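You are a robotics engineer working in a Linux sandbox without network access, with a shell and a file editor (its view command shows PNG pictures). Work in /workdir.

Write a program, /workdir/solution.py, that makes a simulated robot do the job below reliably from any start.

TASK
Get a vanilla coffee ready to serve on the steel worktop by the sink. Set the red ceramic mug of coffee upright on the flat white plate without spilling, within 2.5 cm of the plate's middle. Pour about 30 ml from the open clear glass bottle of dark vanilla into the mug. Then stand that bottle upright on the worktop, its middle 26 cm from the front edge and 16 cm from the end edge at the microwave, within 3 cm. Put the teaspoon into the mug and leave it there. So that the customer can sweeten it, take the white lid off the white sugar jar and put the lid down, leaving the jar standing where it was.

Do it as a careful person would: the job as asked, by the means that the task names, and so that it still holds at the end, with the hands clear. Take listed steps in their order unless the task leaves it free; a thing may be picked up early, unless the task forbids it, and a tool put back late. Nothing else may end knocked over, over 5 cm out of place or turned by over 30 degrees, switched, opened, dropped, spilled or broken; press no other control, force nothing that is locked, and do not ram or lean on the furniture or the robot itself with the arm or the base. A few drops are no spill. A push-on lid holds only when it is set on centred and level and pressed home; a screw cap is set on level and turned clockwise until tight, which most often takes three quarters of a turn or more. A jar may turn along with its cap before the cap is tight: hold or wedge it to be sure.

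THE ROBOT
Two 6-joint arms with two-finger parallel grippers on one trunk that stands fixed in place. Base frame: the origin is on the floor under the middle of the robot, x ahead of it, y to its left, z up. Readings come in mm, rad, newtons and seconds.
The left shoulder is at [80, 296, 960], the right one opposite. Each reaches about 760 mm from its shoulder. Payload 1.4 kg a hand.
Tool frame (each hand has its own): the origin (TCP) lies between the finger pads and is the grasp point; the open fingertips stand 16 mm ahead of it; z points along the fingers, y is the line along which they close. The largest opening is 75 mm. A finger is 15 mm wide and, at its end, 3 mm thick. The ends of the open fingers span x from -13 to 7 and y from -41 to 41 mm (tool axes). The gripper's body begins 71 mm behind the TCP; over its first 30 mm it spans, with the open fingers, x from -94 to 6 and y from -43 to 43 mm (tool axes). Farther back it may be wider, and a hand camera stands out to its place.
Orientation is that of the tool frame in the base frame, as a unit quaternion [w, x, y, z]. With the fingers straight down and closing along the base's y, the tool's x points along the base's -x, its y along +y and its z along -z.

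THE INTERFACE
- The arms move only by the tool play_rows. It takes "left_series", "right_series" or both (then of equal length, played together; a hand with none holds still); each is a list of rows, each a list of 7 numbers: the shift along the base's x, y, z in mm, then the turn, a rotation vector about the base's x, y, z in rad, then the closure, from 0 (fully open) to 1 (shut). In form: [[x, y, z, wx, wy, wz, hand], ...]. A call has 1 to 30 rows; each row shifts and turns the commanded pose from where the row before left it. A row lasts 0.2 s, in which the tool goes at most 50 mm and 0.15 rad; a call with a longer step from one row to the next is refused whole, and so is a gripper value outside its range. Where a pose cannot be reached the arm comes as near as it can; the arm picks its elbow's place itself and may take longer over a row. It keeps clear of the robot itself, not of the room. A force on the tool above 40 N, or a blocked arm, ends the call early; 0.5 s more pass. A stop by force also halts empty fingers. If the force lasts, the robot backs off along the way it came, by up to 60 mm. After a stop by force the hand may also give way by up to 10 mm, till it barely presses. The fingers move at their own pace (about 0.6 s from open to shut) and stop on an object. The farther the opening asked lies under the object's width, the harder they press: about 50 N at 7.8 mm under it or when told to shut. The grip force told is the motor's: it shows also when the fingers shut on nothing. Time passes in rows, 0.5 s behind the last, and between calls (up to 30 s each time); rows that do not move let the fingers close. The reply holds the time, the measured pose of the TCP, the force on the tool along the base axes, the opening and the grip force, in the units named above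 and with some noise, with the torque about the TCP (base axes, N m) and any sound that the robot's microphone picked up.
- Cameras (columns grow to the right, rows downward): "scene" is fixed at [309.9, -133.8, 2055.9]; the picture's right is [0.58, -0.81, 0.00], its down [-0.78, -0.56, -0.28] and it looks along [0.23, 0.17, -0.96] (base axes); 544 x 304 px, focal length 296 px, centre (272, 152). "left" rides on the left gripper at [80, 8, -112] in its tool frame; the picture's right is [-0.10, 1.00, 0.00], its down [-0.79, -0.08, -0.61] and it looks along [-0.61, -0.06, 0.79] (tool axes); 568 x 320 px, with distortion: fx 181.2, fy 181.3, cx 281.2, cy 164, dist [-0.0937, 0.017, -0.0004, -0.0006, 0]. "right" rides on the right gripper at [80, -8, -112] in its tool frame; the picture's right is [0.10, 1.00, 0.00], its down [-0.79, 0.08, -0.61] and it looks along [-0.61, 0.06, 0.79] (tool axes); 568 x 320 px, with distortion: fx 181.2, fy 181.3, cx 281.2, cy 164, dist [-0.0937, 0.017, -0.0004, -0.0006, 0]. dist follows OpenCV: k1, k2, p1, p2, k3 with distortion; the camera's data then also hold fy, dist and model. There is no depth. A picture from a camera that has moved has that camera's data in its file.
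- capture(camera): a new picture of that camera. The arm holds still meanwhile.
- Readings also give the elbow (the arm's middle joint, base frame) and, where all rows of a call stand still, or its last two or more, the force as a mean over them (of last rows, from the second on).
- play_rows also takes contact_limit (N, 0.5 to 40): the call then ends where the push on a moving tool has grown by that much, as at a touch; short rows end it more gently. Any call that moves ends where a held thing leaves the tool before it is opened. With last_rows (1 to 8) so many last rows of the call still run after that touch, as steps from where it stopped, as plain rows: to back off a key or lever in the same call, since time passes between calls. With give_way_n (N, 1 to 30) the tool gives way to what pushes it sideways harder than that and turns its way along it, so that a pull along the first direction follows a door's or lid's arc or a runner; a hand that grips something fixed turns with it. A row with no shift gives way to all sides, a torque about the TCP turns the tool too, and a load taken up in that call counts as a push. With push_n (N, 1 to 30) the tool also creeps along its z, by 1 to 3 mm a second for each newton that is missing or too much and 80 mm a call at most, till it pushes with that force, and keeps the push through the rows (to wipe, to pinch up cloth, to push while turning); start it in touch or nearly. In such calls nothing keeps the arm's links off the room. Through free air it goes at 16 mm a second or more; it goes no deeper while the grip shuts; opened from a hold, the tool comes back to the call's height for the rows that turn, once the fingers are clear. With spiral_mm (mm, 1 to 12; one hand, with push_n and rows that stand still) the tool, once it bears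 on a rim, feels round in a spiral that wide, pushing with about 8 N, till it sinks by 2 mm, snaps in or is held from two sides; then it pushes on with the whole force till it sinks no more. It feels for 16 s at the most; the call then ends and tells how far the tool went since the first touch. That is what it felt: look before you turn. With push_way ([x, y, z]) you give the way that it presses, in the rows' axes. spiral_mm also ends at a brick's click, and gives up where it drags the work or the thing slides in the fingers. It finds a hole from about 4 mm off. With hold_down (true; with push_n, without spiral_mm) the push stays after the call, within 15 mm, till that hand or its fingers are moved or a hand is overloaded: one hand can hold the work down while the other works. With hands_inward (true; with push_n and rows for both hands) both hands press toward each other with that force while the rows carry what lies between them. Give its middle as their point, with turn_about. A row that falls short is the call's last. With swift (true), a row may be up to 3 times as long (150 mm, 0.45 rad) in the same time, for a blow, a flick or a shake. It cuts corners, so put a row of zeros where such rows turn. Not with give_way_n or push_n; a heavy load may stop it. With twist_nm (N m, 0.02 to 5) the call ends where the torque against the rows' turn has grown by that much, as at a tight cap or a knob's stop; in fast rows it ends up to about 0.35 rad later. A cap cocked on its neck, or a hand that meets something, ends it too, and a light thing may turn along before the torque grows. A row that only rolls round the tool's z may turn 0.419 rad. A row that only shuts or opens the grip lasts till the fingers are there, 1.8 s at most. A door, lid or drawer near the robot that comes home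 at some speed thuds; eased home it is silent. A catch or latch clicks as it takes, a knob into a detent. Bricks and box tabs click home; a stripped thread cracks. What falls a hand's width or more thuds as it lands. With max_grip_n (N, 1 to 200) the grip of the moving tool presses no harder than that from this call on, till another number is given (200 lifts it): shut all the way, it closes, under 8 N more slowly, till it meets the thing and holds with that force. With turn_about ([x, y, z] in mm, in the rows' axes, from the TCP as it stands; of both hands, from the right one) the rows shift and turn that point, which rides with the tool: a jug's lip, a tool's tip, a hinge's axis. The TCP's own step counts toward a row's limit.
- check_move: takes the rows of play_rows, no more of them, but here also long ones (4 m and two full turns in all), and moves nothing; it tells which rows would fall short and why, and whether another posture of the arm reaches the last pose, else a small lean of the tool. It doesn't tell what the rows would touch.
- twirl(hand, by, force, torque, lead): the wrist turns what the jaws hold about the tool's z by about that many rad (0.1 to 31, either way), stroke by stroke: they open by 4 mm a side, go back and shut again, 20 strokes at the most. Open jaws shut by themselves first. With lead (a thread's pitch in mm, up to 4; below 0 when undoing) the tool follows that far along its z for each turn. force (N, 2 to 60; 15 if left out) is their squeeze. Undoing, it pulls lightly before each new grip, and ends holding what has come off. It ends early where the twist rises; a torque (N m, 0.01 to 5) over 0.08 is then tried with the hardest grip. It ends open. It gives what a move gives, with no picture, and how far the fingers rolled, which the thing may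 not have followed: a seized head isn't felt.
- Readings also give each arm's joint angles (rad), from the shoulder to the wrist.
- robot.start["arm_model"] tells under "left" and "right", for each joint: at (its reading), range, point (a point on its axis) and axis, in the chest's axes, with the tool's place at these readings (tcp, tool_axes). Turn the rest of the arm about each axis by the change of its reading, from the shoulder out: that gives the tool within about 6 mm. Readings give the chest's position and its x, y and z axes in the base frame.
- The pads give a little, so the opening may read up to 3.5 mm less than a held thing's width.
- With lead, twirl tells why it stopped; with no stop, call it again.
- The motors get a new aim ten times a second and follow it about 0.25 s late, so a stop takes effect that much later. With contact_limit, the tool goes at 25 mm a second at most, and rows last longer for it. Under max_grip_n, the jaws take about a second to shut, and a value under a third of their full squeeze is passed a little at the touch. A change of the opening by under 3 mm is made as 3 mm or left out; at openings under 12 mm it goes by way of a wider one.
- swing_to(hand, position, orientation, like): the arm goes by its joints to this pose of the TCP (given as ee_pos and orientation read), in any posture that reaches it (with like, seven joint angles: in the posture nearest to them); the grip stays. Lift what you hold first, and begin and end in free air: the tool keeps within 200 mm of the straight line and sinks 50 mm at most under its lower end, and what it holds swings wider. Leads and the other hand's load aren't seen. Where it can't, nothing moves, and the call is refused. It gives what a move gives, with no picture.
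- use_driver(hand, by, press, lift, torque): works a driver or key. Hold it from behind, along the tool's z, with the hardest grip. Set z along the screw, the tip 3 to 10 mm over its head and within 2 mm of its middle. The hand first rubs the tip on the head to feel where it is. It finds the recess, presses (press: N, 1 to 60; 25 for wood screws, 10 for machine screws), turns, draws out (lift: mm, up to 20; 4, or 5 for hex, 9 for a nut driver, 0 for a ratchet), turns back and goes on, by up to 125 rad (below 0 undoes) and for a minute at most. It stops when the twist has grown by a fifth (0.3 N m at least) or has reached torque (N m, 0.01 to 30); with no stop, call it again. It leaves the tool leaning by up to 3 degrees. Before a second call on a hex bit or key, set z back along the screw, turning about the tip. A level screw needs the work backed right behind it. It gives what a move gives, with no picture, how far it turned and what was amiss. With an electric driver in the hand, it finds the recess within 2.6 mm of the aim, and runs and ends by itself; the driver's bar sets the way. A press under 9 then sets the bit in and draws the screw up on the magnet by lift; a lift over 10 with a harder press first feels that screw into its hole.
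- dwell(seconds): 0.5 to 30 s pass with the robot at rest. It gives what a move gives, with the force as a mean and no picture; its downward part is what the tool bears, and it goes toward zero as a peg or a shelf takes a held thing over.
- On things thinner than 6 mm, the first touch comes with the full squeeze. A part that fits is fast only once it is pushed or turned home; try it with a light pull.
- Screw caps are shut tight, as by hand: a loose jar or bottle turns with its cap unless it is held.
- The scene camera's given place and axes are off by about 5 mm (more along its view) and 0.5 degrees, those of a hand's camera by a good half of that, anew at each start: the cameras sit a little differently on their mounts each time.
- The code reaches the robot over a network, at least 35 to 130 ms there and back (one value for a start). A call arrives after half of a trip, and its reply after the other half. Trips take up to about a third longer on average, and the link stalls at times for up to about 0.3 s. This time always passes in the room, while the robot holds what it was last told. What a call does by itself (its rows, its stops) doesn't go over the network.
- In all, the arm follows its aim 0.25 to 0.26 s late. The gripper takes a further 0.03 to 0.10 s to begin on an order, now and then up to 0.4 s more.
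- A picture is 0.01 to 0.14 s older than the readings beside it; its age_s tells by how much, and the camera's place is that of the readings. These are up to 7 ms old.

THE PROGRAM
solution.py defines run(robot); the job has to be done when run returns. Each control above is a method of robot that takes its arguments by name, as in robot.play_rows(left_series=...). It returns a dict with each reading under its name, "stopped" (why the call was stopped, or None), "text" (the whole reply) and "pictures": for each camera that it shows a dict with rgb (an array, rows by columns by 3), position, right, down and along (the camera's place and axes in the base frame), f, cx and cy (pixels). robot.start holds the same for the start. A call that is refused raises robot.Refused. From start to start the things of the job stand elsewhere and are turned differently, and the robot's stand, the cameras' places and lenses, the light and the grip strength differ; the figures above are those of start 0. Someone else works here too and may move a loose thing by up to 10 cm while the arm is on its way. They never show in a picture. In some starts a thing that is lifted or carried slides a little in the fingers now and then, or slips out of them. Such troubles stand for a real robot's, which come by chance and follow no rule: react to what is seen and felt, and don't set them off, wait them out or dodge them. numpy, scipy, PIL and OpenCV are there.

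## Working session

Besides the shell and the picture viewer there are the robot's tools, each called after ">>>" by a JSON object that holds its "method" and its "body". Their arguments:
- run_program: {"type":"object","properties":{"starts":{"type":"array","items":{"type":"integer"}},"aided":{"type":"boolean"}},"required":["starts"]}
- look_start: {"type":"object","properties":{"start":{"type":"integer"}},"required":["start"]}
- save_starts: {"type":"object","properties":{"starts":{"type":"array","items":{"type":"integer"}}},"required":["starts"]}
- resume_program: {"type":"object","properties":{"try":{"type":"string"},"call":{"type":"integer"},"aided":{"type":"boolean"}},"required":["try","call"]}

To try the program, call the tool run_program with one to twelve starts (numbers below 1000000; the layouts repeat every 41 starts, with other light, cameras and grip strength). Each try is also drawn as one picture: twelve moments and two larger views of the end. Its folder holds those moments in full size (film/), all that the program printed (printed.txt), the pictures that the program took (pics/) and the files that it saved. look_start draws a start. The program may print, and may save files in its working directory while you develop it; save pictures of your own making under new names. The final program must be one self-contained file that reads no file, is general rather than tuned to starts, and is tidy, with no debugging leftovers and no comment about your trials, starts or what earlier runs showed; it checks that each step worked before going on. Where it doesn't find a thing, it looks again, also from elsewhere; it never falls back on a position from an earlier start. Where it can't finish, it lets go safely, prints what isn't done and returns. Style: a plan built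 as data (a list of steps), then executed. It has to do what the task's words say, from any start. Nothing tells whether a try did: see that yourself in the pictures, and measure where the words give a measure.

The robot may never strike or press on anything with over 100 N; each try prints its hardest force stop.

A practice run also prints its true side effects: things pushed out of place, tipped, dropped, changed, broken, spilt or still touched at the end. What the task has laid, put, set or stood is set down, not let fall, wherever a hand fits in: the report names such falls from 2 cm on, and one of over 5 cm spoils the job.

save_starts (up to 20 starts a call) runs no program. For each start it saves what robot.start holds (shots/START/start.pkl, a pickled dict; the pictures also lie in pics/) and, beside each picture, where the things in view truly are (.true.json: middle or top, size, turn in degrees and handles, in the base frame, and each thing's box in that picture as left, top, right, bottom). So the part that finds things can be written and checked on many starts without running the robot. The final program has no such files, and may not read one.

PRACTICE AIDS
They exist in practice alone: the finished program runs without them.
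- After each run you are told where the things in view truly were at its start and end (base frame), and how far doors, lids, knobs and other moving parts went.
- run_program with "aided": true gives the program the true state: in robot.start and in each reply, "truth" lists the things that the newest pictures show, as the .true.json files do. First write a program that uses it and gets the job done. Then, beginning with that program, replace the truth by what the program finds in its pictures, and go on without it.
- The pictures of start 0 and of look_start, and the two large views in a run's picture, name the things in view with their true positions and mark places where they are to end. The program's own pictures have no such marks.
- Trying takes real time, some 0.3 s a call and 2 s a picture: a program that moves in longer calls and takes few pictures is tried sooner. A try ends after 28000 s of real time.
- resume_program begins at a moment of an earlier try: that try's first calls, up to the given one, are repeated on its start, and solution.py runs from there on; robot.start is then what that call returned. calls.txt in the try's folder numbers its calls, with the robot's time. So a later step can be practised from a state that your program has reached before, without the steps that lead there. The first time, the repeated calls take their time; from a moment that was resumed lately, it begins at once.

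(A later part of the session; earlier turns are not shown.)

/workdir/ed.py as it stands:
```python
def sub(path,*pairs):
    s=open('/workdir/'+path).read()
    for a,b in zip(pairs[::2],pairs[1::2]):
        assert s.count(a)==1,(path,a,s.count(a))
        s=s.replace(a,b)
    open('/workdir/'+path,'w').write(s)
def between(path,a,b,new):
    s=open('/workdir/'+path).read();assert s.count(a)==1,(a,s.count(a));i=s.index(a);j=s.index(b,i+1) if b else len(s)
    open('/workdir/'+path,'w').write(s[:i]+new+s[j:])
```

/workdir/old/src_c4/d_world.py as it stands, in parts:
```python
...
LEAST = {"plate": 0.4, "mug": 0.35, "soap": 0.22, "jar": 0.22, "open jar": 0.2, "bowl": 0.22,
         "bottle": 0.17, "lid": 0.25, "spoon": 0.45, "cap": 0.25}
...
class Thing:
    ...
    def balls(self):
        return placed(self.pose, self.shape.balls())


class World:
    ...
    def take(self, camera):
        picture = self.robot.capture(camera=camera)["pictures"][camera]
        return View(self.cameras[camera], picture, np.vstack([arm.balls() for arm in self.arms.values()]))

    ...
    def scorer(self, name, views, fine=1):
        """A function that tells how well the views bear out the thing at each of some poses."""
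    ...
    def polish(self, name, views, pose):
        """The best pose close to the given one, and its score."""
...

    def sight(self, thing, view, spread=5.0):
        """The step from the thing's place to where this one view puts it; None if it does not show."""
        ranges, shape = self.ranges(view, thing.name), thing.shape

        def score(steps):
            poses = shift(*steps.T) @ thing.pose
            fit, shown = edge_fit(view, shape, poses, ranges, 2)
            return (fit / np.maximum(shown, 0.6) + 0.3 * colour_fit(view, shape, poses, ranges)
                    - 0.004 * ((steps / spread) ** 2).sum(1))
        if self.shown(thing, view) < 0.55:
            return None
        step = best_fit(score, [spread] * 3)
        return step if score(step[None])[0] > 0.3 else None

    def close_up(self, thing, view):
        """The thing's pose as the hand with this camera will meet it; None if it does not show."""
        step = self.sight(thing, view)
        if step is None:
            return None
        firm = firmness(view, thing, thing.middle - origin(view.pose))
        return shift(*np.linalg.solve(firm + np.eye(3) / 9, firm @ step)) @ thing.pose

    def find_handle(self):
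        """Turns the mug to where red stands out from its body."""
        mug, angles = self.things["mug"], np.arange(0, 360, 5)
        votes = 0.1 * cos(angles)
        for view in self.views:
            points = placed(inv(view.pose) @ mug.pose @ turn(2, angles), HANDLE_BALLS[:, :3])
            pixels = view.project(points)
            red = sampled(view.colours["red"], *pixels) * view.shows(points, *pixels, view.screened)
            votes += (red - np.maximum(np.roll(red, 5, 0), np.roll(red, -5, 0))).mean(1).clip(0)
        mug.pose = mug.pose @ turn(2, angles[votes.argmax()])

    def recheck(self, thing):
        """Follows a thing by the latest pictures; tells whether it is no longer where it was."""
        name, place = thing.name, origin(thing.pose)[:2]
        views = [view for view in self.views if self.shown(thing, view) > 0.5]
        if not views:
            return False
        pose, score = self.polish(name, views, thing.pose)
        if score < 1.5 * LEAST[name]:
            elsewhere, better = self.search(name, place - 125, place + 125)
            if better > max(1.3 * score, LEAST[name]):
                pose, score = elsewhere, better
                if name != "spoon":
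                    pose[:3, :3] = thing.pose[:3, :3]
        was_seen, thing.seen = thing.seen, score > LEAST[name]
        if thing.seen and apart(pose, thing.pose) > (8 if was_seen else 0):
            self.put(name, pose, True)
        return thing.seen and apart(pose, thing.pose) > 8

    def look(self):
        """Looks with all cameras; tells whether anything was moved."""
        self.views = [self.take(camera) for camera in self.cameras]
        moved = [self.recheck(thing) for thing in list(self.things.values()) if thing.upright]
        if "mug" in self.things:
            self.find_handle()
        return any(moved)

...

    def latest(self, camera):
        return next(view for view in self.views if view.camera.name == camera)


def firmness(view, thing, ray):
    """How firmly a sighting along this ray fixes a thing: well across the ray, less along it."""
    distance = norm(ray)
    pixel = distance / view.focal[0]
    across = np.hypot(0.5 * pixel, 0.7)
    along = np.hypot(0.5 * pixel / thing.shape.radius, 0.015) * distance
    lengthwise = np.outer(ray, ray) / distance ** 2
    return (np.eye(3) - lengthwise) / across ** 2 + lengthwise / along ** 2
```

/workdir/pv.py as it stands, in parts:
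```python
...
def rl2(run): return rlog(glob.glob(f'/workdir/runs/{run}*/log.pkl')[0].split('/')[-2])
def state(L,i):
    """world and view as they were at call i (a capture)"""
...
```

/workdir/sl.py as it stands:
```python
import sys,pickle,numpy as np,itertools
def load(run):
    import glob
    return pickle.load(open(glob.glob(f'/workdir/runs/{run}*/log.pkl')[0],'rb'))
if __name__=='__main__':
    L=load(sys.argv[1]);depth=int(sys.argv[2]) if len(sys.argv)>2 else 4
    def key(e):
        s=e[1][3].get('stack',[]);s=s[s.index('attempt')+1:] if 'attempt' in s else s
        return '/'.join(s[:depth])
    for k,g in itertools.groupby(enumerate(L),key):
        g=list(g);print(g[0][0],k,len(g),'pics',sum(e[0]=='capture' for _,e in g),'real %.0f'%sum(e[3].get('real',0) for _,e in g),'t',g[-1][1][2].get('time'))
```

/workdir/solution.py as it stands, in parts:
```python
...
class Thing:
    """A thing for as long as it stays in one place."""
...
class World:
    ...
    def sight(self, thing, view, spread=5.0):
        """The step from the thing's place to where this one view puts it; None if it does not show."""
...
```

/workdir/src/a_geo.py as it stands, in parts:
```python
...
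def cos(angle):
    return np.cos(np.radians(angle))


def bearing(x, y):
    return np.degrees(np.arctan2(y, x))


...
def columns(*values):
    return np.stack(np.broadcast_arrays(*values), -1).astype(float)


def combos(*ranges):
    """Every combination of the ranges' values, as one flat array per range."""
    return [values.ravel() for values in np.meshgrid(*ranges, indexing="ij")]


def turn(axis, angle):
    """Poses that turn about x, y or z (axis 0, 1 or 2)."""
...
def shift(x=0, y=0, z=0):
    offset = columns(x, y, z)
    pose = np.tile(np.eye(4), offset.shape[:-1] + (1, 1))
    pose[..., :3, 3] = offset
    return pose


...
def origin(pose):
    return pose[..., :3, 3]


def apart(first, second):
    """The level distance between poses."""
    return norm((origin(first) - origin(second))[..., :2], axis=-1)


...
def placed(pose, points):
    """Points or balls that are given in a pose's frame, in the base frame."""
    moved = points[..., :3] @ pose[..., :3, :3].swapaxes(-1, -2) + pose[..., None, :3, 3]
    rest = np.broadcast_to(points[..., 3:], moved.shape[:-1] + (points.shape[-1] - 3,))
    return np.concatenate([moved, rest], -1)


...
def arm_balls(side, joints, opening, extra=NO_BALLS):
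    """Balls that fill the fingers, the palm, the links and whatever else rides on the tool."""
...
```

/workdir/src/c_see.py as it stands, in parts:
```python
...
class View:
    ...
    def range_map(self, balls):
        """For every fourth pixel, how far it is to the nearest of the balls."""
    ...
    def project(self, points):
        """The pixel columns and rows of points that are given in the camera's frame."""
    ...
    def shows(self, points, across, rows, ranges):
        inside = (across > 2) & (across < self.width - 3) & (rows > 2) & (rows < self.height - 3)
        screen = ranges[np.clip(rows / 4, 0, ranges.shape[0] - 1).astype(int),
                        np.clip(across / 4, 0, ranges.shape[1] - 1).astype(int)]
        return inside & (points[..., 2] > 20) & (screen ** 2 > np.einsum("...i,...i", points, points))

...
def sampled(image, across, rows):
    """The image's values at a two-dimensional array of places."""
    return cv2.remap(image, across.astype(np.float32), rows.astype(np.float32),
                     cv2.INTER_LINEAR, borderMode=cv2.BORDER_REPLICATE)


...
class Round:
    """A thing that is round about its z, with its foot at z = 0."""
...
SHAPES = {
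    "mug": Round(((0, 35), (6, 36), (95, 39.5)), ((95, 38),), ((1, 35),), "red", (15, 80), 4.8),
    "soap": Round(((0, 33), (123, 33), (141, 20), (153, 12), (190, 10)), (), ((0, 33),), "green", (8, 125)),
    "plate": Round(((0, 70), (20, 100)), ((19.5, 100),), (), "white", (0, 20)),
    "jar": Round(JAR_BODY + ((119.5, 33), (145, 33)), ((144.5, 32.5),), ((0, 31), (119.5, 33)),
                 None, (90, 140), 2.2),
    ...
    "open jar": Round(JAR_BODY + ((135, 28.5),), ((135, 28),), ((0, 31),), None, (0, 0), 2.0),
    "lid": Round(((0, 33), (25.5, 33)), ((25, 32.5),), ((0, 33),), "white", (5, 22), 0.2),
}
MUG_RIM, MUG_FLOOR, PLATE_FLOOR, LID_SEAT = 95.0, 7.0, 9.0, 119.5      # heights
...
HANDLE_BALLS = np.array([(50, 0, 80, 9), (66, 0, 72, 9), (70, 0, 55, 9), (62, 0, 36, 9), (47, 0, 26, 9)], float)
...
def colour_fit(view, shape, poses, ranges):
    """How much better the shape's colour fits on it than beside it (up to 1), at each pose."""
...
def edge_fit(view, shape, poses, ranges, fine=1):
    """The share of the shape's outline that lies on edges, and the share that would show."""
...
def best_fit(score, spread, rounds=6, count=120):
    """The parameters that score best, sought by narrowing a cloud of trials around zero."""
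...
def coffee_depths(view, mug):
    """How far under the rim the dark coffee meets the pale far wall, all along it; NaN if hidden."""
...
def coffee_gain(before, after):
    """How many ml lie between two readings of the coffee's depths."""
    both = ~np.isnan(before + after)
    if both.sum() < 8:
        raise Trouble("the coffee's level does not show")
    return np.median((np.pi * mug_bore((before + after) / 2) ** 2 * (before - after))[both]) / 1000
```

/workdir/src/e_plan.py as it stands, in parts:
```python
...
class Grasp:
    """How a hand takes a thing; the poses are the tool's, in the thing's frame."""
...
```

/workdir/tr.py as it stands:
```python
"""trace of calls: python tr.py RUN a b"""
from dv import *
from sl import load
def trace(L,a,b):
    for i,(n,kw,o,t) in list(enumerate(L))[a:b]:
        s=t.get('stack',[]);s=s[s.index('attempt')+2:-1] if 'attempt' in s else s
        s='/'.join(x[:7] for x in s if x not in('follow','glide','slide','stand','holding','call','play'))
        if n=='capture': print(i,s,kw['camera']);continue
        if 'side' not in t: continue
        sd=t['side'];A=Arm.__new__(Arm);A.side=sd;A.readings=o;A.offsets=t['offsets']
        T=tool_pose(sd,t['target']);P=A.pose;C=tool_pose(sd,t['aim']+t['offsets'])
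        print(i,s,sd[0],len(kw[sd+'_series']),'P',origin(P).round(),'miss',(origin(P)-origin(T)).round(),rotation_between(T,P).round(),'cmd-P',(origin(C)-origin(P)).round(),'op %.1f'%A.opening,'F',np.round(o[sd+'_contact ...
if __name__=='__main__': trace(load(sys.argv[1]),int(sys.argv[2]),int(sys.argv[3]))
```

```bash
cd /workdir; cat > t15.py <<'E'
from pv import *
L=rl2('017');m=L[183][3]['watched'];w,v=state(L,182);t=Thing('mug',m)
for k in range(3):
    t=Thing('mug',shift(*w.sight(t,v))@t.pose);print(origin(t.pose))
m=t.pose;b=coffee_depths(v,m);print(b[::3]);v0=v
for i in range(186,226,2):
    w,v=state(L,i);a=coffee_depths(v,m);print(i,L[i][3]['tilt'],(~np.isnan(a+b)).sum(),'%.1f'%coffee_gain(b,a),(origin(v.pose)-origin(v0.pose))*10,(b-a)[::4] if i>213 else '')
E
python t15.py
```

```text
[635.5  98.4 909.8]
[635.5  98.4 909.8]
[635.5  98.4 909.8]
[ nan 55.3 55.5 55.5 55.6 55.6 55.7 55.7 56.7 56.7 56.7 56.3 55.8 55.6 55.6 55.5 55.4 55.4 55.5 55.3  nan]
186 58 59 0.0 [0. 1. 1.] 
188 60 59 0.4 [0.1 1.  1.9] 
190 62 59 0.4 [0.  2.  1.9] 
192 64 59 0.7 [0.1 2.  1.9] 
194 66 59 0.4 [0.  3.  1.9] 
196 68 59 0.0 [ 2.   3.  -2.2] 
198 70 59 0.4 [ 1.   3.  -0.2] 
200 72 59 1.1 [ 3.   5.  -1.3] 
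202 74 38 1.8 [ 3.   5.  -2.3] 
204 76 43 1.8 [ 3.   5.  -2.3] 
206 78 45 1.4 [ 2.9  6.  -2.4] 
208 80 46 2.0 [ 3.9  5.  -3.4] 
210 82 49 1.8 [ 2.9  6.  -3.4] 
212 84 54 2.1 [ 3.9  6.  -4.4] 
214 86 56 2.1 [ 3.9  7.  -4.5] [  nan   0.8   0.8   0.7   0.5   0.5   1.3   1.4   1.   -0.3   0.   -0.3  -4.3 -12.4  22.    nan]
216 87.2 55 1.8 [ 3.9  7.  -5.5] [ nan  0.6  0.7  0.7  0.4  0.4  1.3  1.3  0.9 -1.7 -0.2 -0.3 -2.2 -7.   nan  nan]
218 89.2 59 2.1 [ 3.9  7.  -5.5] [ nan  1.   0.8  0.6  0.5  0.5  1.2  1.4  0.9 -0.3 -0.1 -0.2 -0.8 -2.5 20.4  nan]
220 91.2 59 5.0 [ 3.9  7.  -6.5] [ nan  2.9  2.7  1.7 12.1  1.4  2.1  2.1  1.9  1.3  1.   1.3  0.5 -0.6 16.4  nan]
222 92.4 59 10.4 [ 3.9  8.  -6.5] [ nan  4.4  3.9  2.6  6.5  2.4  3.6  3.7  3.3  2.6  2.3  2.   1.8  1.3 16.4  nan]
224 93.58126648287859 57 22.0 [ 2.9  6.  -7.4] [ nan  5.8  6.5  6.   6.   3.6  7.7  8.2  7.6  6.3  5.7  5.4  4.8  4.3 19.1  nan]
```

```bash
cd /workdir; cat >> t15.py <<'E'
print()
for i in range(186,226,4):
    w,v=state(L,i);v.pose=v0.pose;a=coffee_depths(v,m)
    g=lambda v:np.float32(v.rgb.mean(2)[20:300,190:340])
    print(i,'%.1f'%coffee_gain(b,a),np.array(cv2.phaseCorrelate(np.float32(v0.rgb.mean(2)[200:310,20:130]),np.float32(v.rgb.mean(2)[200:310,20:130]))[0])*10,np.degrees(L[i-1][2]['right_joint angles'])*10)
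E
python t15.py | tail -10
```

```text
186 -1.4 [-0.2  0. ] [ 225.2  564.9    0.   456.1 -128.9  681.2  988.9]
190 -1.4 [-0.6  0.8] [ 225.2  564.9    0.   456.1 -128.9  681.2  988.9]
194 -2.1 [-0.9  1.4] [ 225.2  566.1    0.   454.9 -128.9  681.2  988.9]
198 -2.1 [-0.3  2.1] [ 225.2  566.1    0.   454.9 -128.9  681.2  988.9]
202 -0.7 [-1.2  3. ] [ 225.2  566.1    0.   453.8 -128.9  681.2  988.9]
206 -1.1 [-0.5  2.8] [ 225.2  567.2    0.   453.8 -128.9  681.2  988.9]
210 -0.7 [-0.2  2.8] [ 225.2  567.2    0.   453.2 -128.9  681.2  988.9]
214 -0.4 [0.3 4.4] [ 225.2  567.2    0.   453.2 -128.9  681.2  988.9]
218 0.0 [0.8 4.1] [ 225.2  567.8    0.   453.2 -128.9  681.2  988.9]
222 7.9 [2.4 3.7] [ 225.2  567.8    0.   453.2 -128.9  681.2  988.9]
```

```bash
cd /workdir; python - <<'E'
from ed import *
between('src/d_world.py','    def sight(self','    def close_up','''    def sight(self, thing, view):
        """The step from the thing's place to where this one view puts it; None if it does not show."""
        if self.shown(thing, view) < 0.55:
            return None
        return step_to_fit(view, thing.shape, thing.pose, self.ranges(view, thing.name), 0)

    def regauge(self, arm):
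        """Corrects the arm's grasp by where its own camera shows the foot of the held thing."""
        view, pose = self.take(arm.side), arm.held_pose
        ranges = view.range_map(arm_balls(arm.side, arm.joints, arm.opening))
        step = step_to_fit(view, SHAPES[arm.held], pose, ranges, 0.7)
        if step is not None:
            arm.grasp = arm.grasp.moved(shift(*-step @ pose[:3, :3]))

''')
between('src/d_world.py','    def find_handle','    def recheck','''    def find_handle(self):
        """Turns the mug to where red stands out from its body."""
        mug, angles = self.things["mug"], np.arange(0, 360, 5)
        votes = 0.15 * cos(angles)
        for view in self.views:
            points = placed(inv(view.pose) @ mug.pose @ turn(2, angles), HANDLE_BALLS[:, :3])
            pixels, body = view.project(points), view.range_map(mug.balls())
            beside = view.shows(points, *pixels, np.where(body < 1e4, 0, view.screened))
            votes += (sampled(view.colours["red"], *pixels) * beside).mean(1)
        votes = ndimage.gaussian_filter1d(votes, 1, mode="wrap")
        mug.pose = mug.pose @ turn(2, angles[votes.argmax()])

''')
between('src/d_world.py','    def look(self','    def latest','''    def look(self, first="scene", enough=None):
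        """Tells whether anything was moved; it stops at a picture that plainly shows the thing named."""
        self.views = []
        for camera in sorted(self.cameras, key=lambda camera: camera != first):
            self.views.append(self.take(camera))
            if enough and self.plainly_there(self.things[enough], self.views[-1]):
                return False
        moved = [self.recheck(thing) for thing in list(self.things.values()) if thing.upright]
        if "mug" in self.things:
            self.find_handle()
        return any(moved)

    def plainly_there(self, thing, view):
        if self.shown(thing, view) < 0.5:
            return False
        pose, score = self.polish(thing.name, [view], thing.pose)
        return score > 1.5 * LEAST[thing.name] and apart(pose, thing.pose) < 8

''')
sub('src/d_world.py','def firmness(','''def step_to_fit(view, shape, pose, ranges, lean):
    """The step of a shape's foot that fits it to the view, if any does; it may also lean a little."""
    def score(trials):
        x, y, z, forward, sideways = trials.T
        poses = shift(x, y, z) @ pose @ turn(0, lean * forward) @ turn(1, lean * sideways)
        fit, shown = edge_fit(view, shape, poses, ranges, 2)
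        return (fit / np.maximum(shown, 0.6) + 0.3 * colour_fit(view, shape, poses, ranges)
                - 0.004 * ((trials / 5) ** 2).sum(1))
    best = best_fit(score, [5] * 5, *((8, 200) if lean else (6, 120)))
    return best[:3] if score(best[None])[0] > 0.3 else None


def firmness(''')
E
cat > t16.py <<'E'
from pv import *
L=rl2('017')
for ix in((43,44,45),(79,80,81),(126,127,128),(229,230,231),(244,245,246),(332,333,334),(415,416,417)):
    V=[state(L,i)[1] for i in ix];w=state(L,ix[-1])[0];w.views=V
    for v in V: v.camera=w.cameras[v.camera.name]
    w.recheck(w.things['mug']);a=bearing(*w.things['mug'].pose[:2,0]);w.find_handle();print(ix,a,bearing(*w.things['mug'].pose[:2,0]),origin(w.things['mug'].pose))
for i in(104,109,114):
    w,v=state(L,i);a=w.arms['left'];g=a.grasp.tool;a.grasp=Grasp(g,g,g,0,(0,99),0);p=a.held_pose;w.regauge(a);print(origin(a.held_pose)-origin(p))
E
python t16.py; python pv.py 017 2 2 329 -332 -333 -334
```

```text
(43, 44, 45) 94.61127118744632 79.61127118744633 [ 479.4 -192.   910. ]
(79, 80, 81) 86.68377393930436 66.68377393930437 [ 517.  -153.1  910. ]
(126, 127, 128) 67.5 52.50000000000001 [638.7 101.  919. ]
(229, 230, 231) 52.49999999999997 52.49999999999997 [638.7 100.6 919. ]
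(244, 245, 246) 52.49999999999997 52.49999999999997 [638.7 100.6 919. ]
(332, 333, 334) 137.49999999999997 52.49999999999995 [638.7 100.6 919. ]
(415, 416, 417) 137.49999999999994 52.49999999999993 [638.7 100.6 919. ]
[ 0.9 -7.1 -4.1]
[ 0.9 -8.  -3. ]
[ 1.4 -8.1 -2.9]
```

View /workdir/v/a.png

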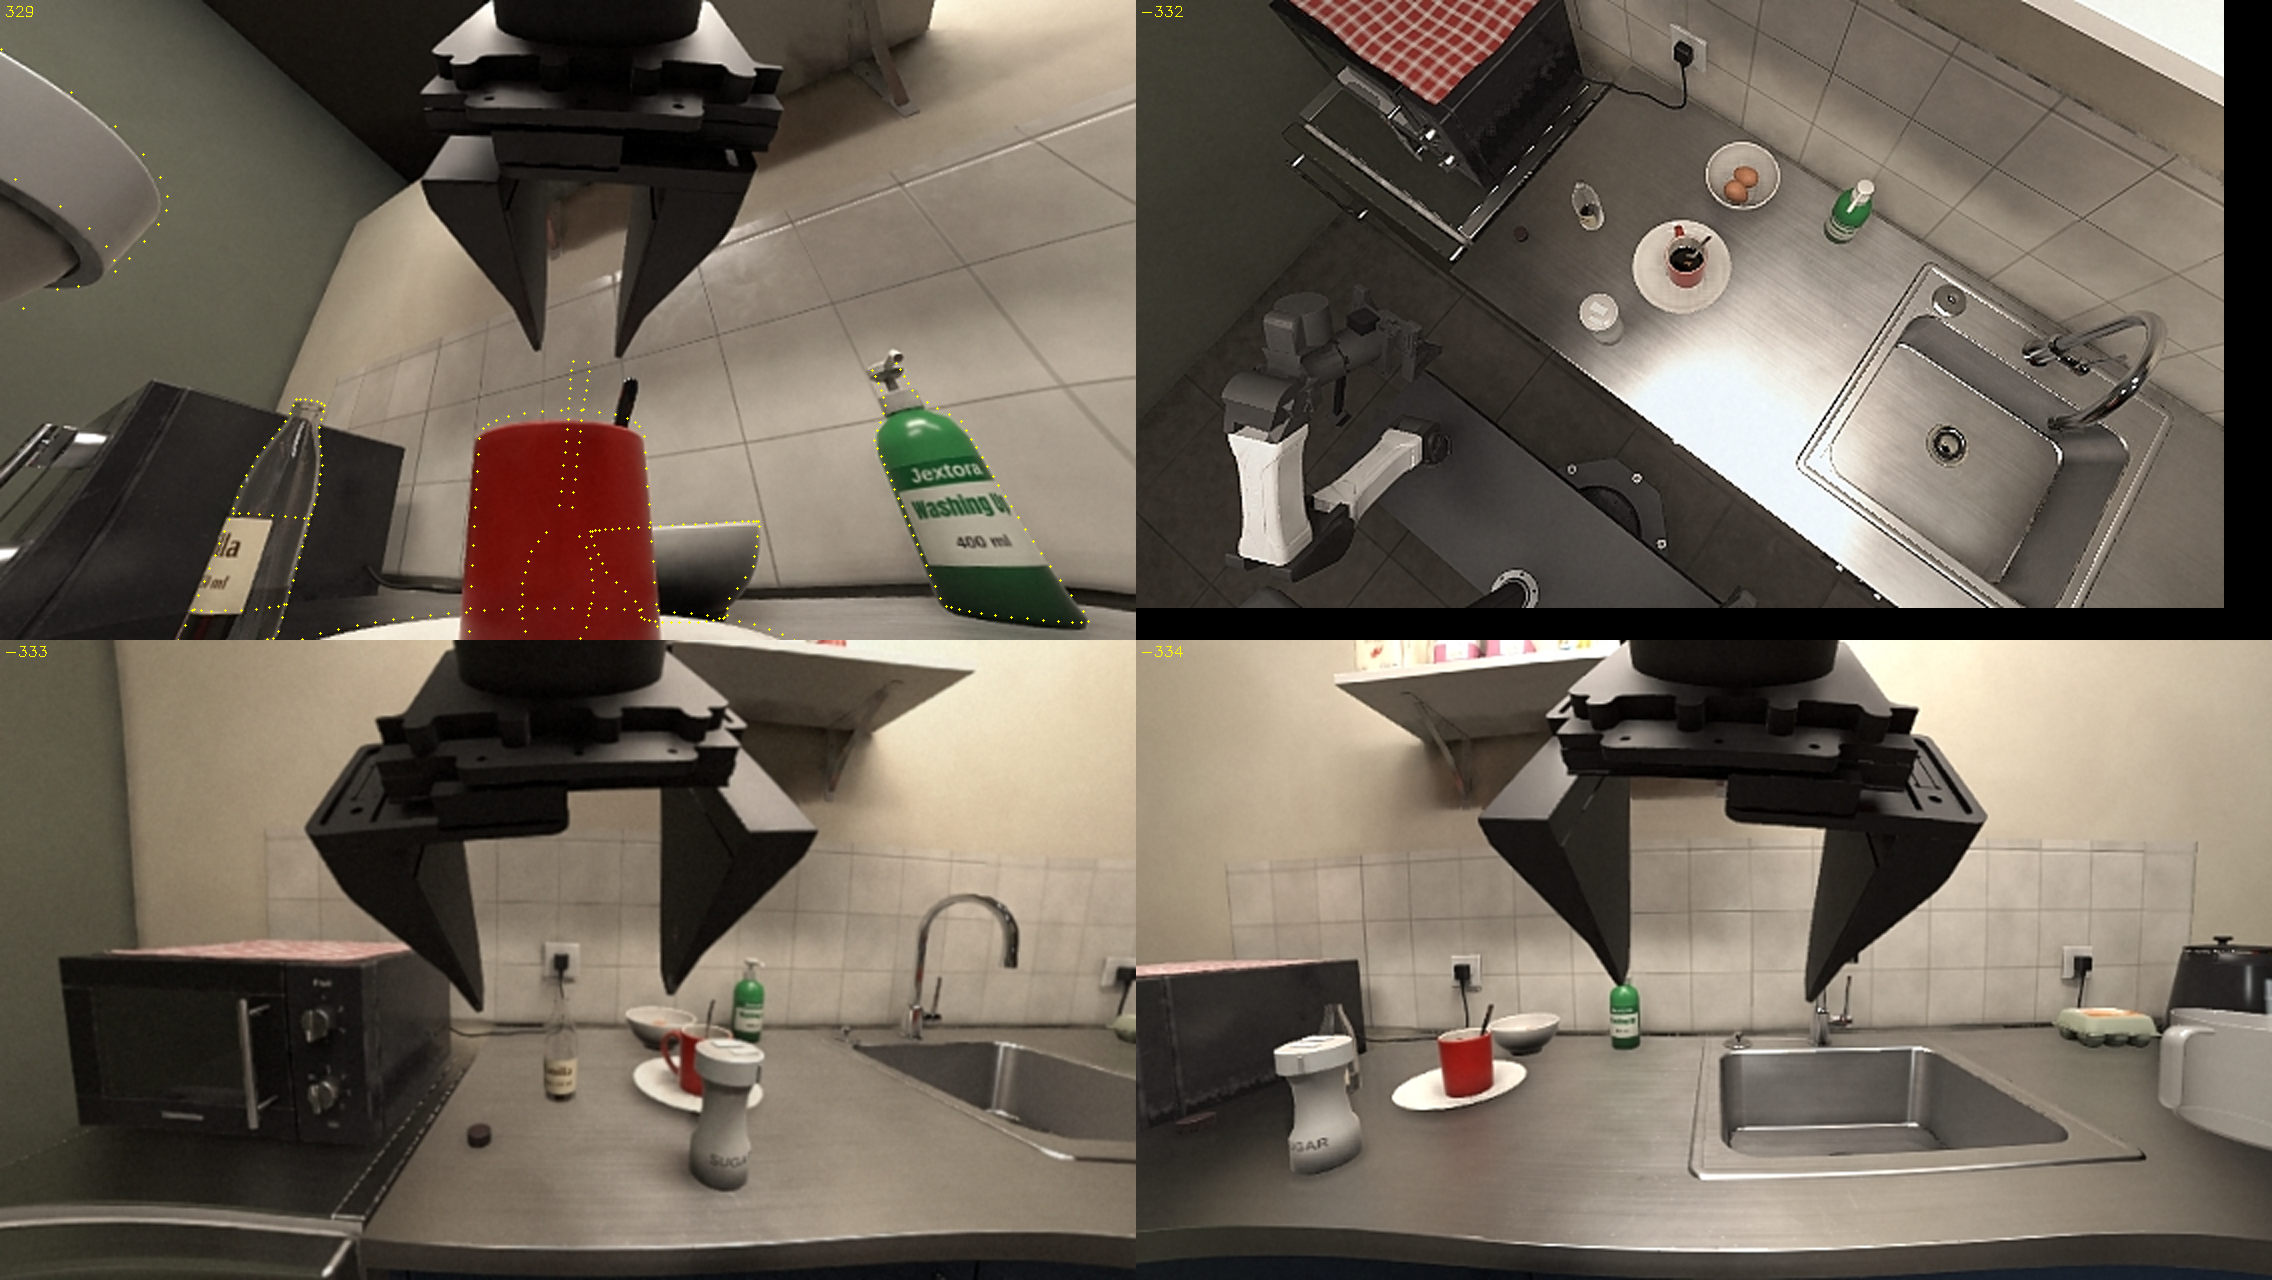

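```bash
cd /workdir; python - <<'E'
from ed import *
sub('src/c_see.py','''    "lid": Round(''','''    "spoon's end": Round(((0, 3), (42, 4)), (), (), "speck", (10, 34)),
    "lid": Round(''')
sub('src/d_world.py','''    def recheck(self''','''    def spoon_stands_out(self):
        """How well the latest pictures show a spoon's end that leans out over the mug's rim."""
        way, out, lean = combos(np.arange(0, 360, 3), (29, 33, 37), (20, 30))
        poses = shift(*origin(self.things["mug"].pose)) @ turn(2, way) @ shift(out, 0, MUG_RIM) @ turn(1, lean)
        return self.scorer("spoon's end", self.views, 2)(poses).max()

    def recheck(self''')
E
cat > t16.py <<'E'
from pv import *
L=rl2(sys.argv[1])
for i,e in enumerate(L[:-2]):
  if [x[1].get('camera') for x in L[i:i+3]]==['scene','left','right'] and 'review' in e[3]['stack']:
    ix=(i,i+1,i+2);V=[state(L,i)[1] for i in ix];w=state(L,ix[-1])[0];w.views=V
    for v in V: v.camera=w.cameras[v.camera.name]
    if 'mug' not in w.things: continue
    w.recheck(w.things['mug']);sp=w.things.pop('spoon',None);t=time.time();r=[w.spoon_stands_out()];t=time.time()-t
    for v in V: w.views=[v];r.append(w.spoon_stands_out())
    print(i,sp and not sp.upright,np.round(r,2)*100,'%.2f'%t)
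E
python t16.py 017
```

```text
43 False [20. 24. 37. 10.] 0.03
79 False [ 6. 40. 21.  6.] 0.03
126 False [24. 19. 47. 67.] 0.03
229 False [19.  9. 32. 30.] 0.03
244 False [22. 10. 47. 42.] 0.03
280 False [22. 20. 44. 61.] 0.03
332 True [36. 21. 34. 64.] 0.03
398 True [45. 20. 73. 50.] 0.03
412 True [40. 21. 59. 37.] 0.04
415 True [44. 20. 60. 49.] 0.03
```

```bash
cd /workdir; python - <<'E'
from ed import *
sub('src/c_see.py','''    "spoon's end": Round(((0, 3), (42, 4)), (), (), "speck", (10, 34)),\n''','')
between('src/d_world.py','''    def spoon_stands_out''','    def recheck(self','''    def spoon_stands_out(self):
        """How well (0 to 1) the latest pictures show a thin rod that leans out over the mug's rim."""
        way, out, lean = combos(np.arange(0, 360, 3), (28, 32, 36, 40), (18, 25, 32))
        rods = shift(*origin(self.things["mug"].pose)) @ turn(2, way) @ shift(out, 0, MUG_RIM) @ turn(1, lean)
        votes = 0
        for view in self.views:
            points = placed(inv(view.pose) @ rods, columns(0, 0, np.arange(12, 37, 4)))
            aside = np.cross(points, points[:, -1:] - points[:, :1])
            aside *= 10 / norm(aside, axis=-1, keepdims=True)
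            one, on, other = (np.log(sampled(view.rgb, *view.project(points + sign * aside)).mean(2) + 20)
                              for sign in (-1, 0, 1))
            ridge = np.maximum(np.minimum(one, other) - on, 0.5 * (on - np.maximum(one, other)))
            shown = view.shows(points, *view.project(points), self.ranges(view, "plate"))
            votes += (np.clip(ridge / 0.3, 0, 1) * shown).mean(1) / len(self.views)
        return votes.max()

''')
E
python t16.py 017
```

```text
43 False [36. 91. 46. 29.] 0.03
79 False [ 41. 100.  43.  46.] 0.03
126 False [ 72. 100.  79. 100.] 0.02
229 False [ 60. 100.  76.  72.] 0.02
244 False [ 80. 100.  92.  72.] 0.02
280 False [ 74. 100.  89.  86.] 0.02
332 True [ 86. 100.  89. 100.] 0.02
398 True [ 80. 100.  88. 100.] 0.02
412 True [ 90. 100. 100. 100.] 0.02
415 True [100. 100. 100. 100.] 0.02
```

```bash
cd /workdir; python - <<'E'
from ed import *
sub('src/d_world.py','''        rods = shift(*origin(self.things["mug"].pose)) @ turn(2, way) @ shift(out, 0, MUG_RIM) @ turn(1, lean)
        votes = 0
''','''        mug = self.things["mug"].pose
        rods, votes = mug @ turn(2, way) @ shift(out, 0, MUG_RIM) @ turn(1, lean), 0
''','''            shown = view.shows(points, *view.project(points), self.ranges(view, "plate"))
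            votes += (np.clip(ridge / 0.3, 0, 1) * shown).mean(1) / len(self.views)
''','''            red = sampled(view.colours["red"], *view.project(points))
            shown = view.shows(points, *view.project(points), self.beside_mug(view))
            votes += (np.clip(ridge / 0.3, 0, 1) * shown * (1 - red)).mean(1) / len(self.views)
''','''    def find_handle(self):''','''    def beside_mug(self, view):
        """The view's range map with the mug's body blotted out."""
        return np.where(view.range_map(self.things["mug"].balls()) < 1e4, 0, view.screened)

    def find_handle(self):''','''            pixels, body = view.project(points), view.range_map(mug.balls())
            beside = view.shows(points, *pixels, np.where(body < 1e4, 0, view.screened))
            votes += (sampled(view.colours["red"], *pixels) * beside).mean(1)
''','''            pixels = view.project(points)
            votes += (sampled(view.colours["red"], *pixels) * view.shows(points, *pixels, self.beside_mug(view))).mean(1)
''')
E
python t16.py 017
```

```text
43 False [25. 74. 33. 26.] 0.03
79 False [28. 80. 44. 46.] 0.03
126 False [ 37.  45.  79. 100.] 0.03
229 False [29. 42. 84. 71.] 0.03
244 False [30. 40. 90. 71.] 0.03
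280 False [31. 44. 85. 86.] 0.03
332 True [ 76.  75.  88. 100.] 0.02
398 True [ 83.  75.  86. 100.] 0.03
412 True [ 80.  75. 100.  71.] 0.02
415 True [ 90.  75. 100. 100.] 0.02
```

```bash
cd /workdir; python tr.py 017 381 396 | cut -c1-170; python - <<'E'
from sl import load
L=load('017')
print(sorted(L[390][2].keys()))
for i,e in enumerate(L):
    t=e[2].get('text','')
    for l in t.split('\n'):
        if 'heard' in l or 'sound' in l: print(i,l)
E
```

```text
381 close_o/settle l 3 P [ 442.  161. 1048.] miss [ 1.  0. -0.] [ 0. -0.  0.] cmd-P [-0. -3. -6.] op 75.0 F [-5.  1. -1.] pull 0.0 
382 close_o/grip l 2 P [ 443.  162. 1048.] miss [ 2.  1. -1.] [ 0. -0.  0.] cmd-P [-1. -3. -6.] op 66.3 F [2. 2. 2.] pull 0.0 
383 bear r 5 P [445. 141. 957.] miss [-1. -4. -6.] [-2.  1. -0.] cmd-P [  0.  -6. -15.] op 57.7 F [-6. -3.  2.] pull -4.0 
384 bear l 4 P [ 443.  160. 1048.] miss [ 2. -1. -0.] [ 0. -0.  0.] cmd-P [ 4. -5.  6.] op 66.3 F [3. 1. 1.] pull 3 
385 bear r 4 P [445. 141. 957.] miss [-0. -4. -6.] [-2.  1. -0.] cmd-P [ -3. -13. -35.] op 57.7 F [-5. -3.  4.] pull -7.0 
386 bear l 4 P [ 443.  160. 1049.] miss [ 1. -1.  0.] [ 0. -0.  0.] cmd-P [ 8. -9. 18.] op 66.3 F [-2.  1. -6.] pull 6 
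387 bear r 4 P [445. 141. 955.] miss [-1. -4. -8.] [-2.  2. -0.] cmd-P [ -7. -21. -54.] op 57.7 F [-3. -2.  9.] pull -10.0 
388 bear l 4 P [ 443.  160. 1049.] miss [ 2. -1.  1.] [ 0. -0.  0.] cmd-P [ 11. -12.  30.] op 66.3 F [ 2.  0. -6.] pull 9 
389 bear r 4 P [445. 140. 953.] miss [ -1.  -5. -10.] [-2.  3. -1.] cmd-P [-12. -28. -73.] op 57.5 F [-3. -1. 11.] pull -13.0 
390 bear l 4 P [ 446.  158. 1056.] miss [ 5. -2.  7.] [-1. -2.  0.] cmd-P [ 11. -14.  37.] op 66.3 F [ -4.   1. -10.] pull 12 
391 shift_t l 12 P [ 442.  165. 1066.] miss [  0.   4. -24.] [2. 3. 1.] cmd-P [ 1. -7. 18.] op 66.3 F [ -6.   1. -10.] pull 0.2 
392 bear r 11 P [445. 143. 961.] miss [-1. -1. -2.] [-1.  1.  0.] cmd-P [ 3. -0. 11.] op 57.1 F [-2. -2. -1.] pull 0.0 
393 let_go/relax r 3 P [446. 144. 960.] miss [ 1.  1. -7.] [-0.  0. -0.] cmd-P [-1. -1.  7.] op 57.0 F [4. 0. 2.] pull 0.0 
394 let_go/grip r 2 P [446. 143. 960.] miss [ 1. -0. -7.] [-0.  1. -0.] cmd-P [-1.  0.  7.] op 75.0 F [-2. -2. -1.] pull 0.0 
395 let_go/shift_t r 9 P [463.  83. 970.] miss [ 1.  0. -8.] [-1.  1. -0.] cmd-P [ 1. -2. 17.] op 75.0 F [9. 4. 2.] pull 0.0 
['chest axes', 'chest position', "left joints allow a turn about the tool's z of", 'left_contact_force', 'left_ee_pos', 'left_elbow', 'left_finger_force', 'left_ft_torque', 'left_joint angles', 'left_opening', 'left_orientation', 'pictures', 'right_contact_force', 'right_ee_pos', 'right_elbow', 'right_finger_force', 'right_ft_torque', 'right_joint angles', 'right_opening', 'right_orientation', 'stopped', 'text', 'time']
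389 heard: pop
```

```bash
cd /workdir; python - <<'E'
from sl import load
L=load('017')
for i in range(382,403):
    o=L[i][2]
    if 'left_ee_pos' in o: print(i,o['left_ee_pos'],o['left_contact_force'],o['left_opening'],'|',o['right_ee_pos'])
E
python pv.py 017 2 1.5 -398 -399 -400 -412
```

```text
382 [432.6, 161.4, 1044.6] [1.8, 2.0, 1.9] 66.3 | [439.1, 143.2, 970.3]
383 [432.1, 160.7, 1044.6] [0.8, 0.4, 2.3] 66.3 | [439.0, 141.2, 968.5]
384 [432.5, 160.0, 1045.4] [2.8, 0.6, 1.2] 66.3 | [439.0, 141.0, 968.6]
385 [432.5, 160.1, 1045.2] [1.0, 1.0, -0.7] 66.3 | [439.4, 140.9, 966.7]
386 [432.4, 159.9, 1045.8] [-2.4, 1.2, -5.9] 66.3 | [439.2, 141.0, 966.8]
387 [432.5, 160.0, 1045.7] [0.6, 0.8, -3.9] 66.3 | [438.9, 140.9, 965.6]
388 [432.4, 159.9, 1046.2] [1.5, 0.4, -6.0] 66.3 | [438.9, 140.9, 965.7]
389 [436.4, 158.0, 1049.6] [-5.7, 0.8, -9.6] 66.3 | [439.1, 139.7, 963.9]
390 [435.8, 158.4, 1052.8] [-4.0, 1.4, -9.8] 66.3 | [439.0, 139.7, 963.9]
391 [432.1, 164.7, 1064.7] [-5.8, 0.7, -9.9] 66.3 | [438.0, 141.2, 965.1]
392 [431.8, 164.8, 1066.4] [-3.1, -0.4, -6.3] 66.3 | [439.1, 142.9, 971.1]
393 [431.9, 164.9, 1066.8] [-2.7, 0.5, -5.8] 66.3 | [439.6, 143.5, 971.5]
394 [431.2, 164.7, 1067.1] [-1.7, 0.5, -5.4] 66.3 | [439.9, 143.2, 971.3]
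395 [432.5, 162.9, 1069.6] [0.1, 0.2, -4.6] 66.3 | [457.4, 83.5, 979.6]
396 [432.7, 162.5, 1070.6] [-1.2, 0.1, -3.6] 66.3 | [223.8, -316.7, 1170.9]
397 [432.7, 162.5, 1070.7] [-0.1, 0.1, -2.9] 66.3 | [223.7, -316.7, 1170.9]
401 [403.9, 214.7, 1047.8] [2.0, -0.5, 1.3] 66.3 | [223.7, -316.7, 1170.6]
402 [427.9, 278.7, 943.6] [-1.0, 0.3, 1.9] 66.3 | [223.6, -316.7, 1170.5]
```

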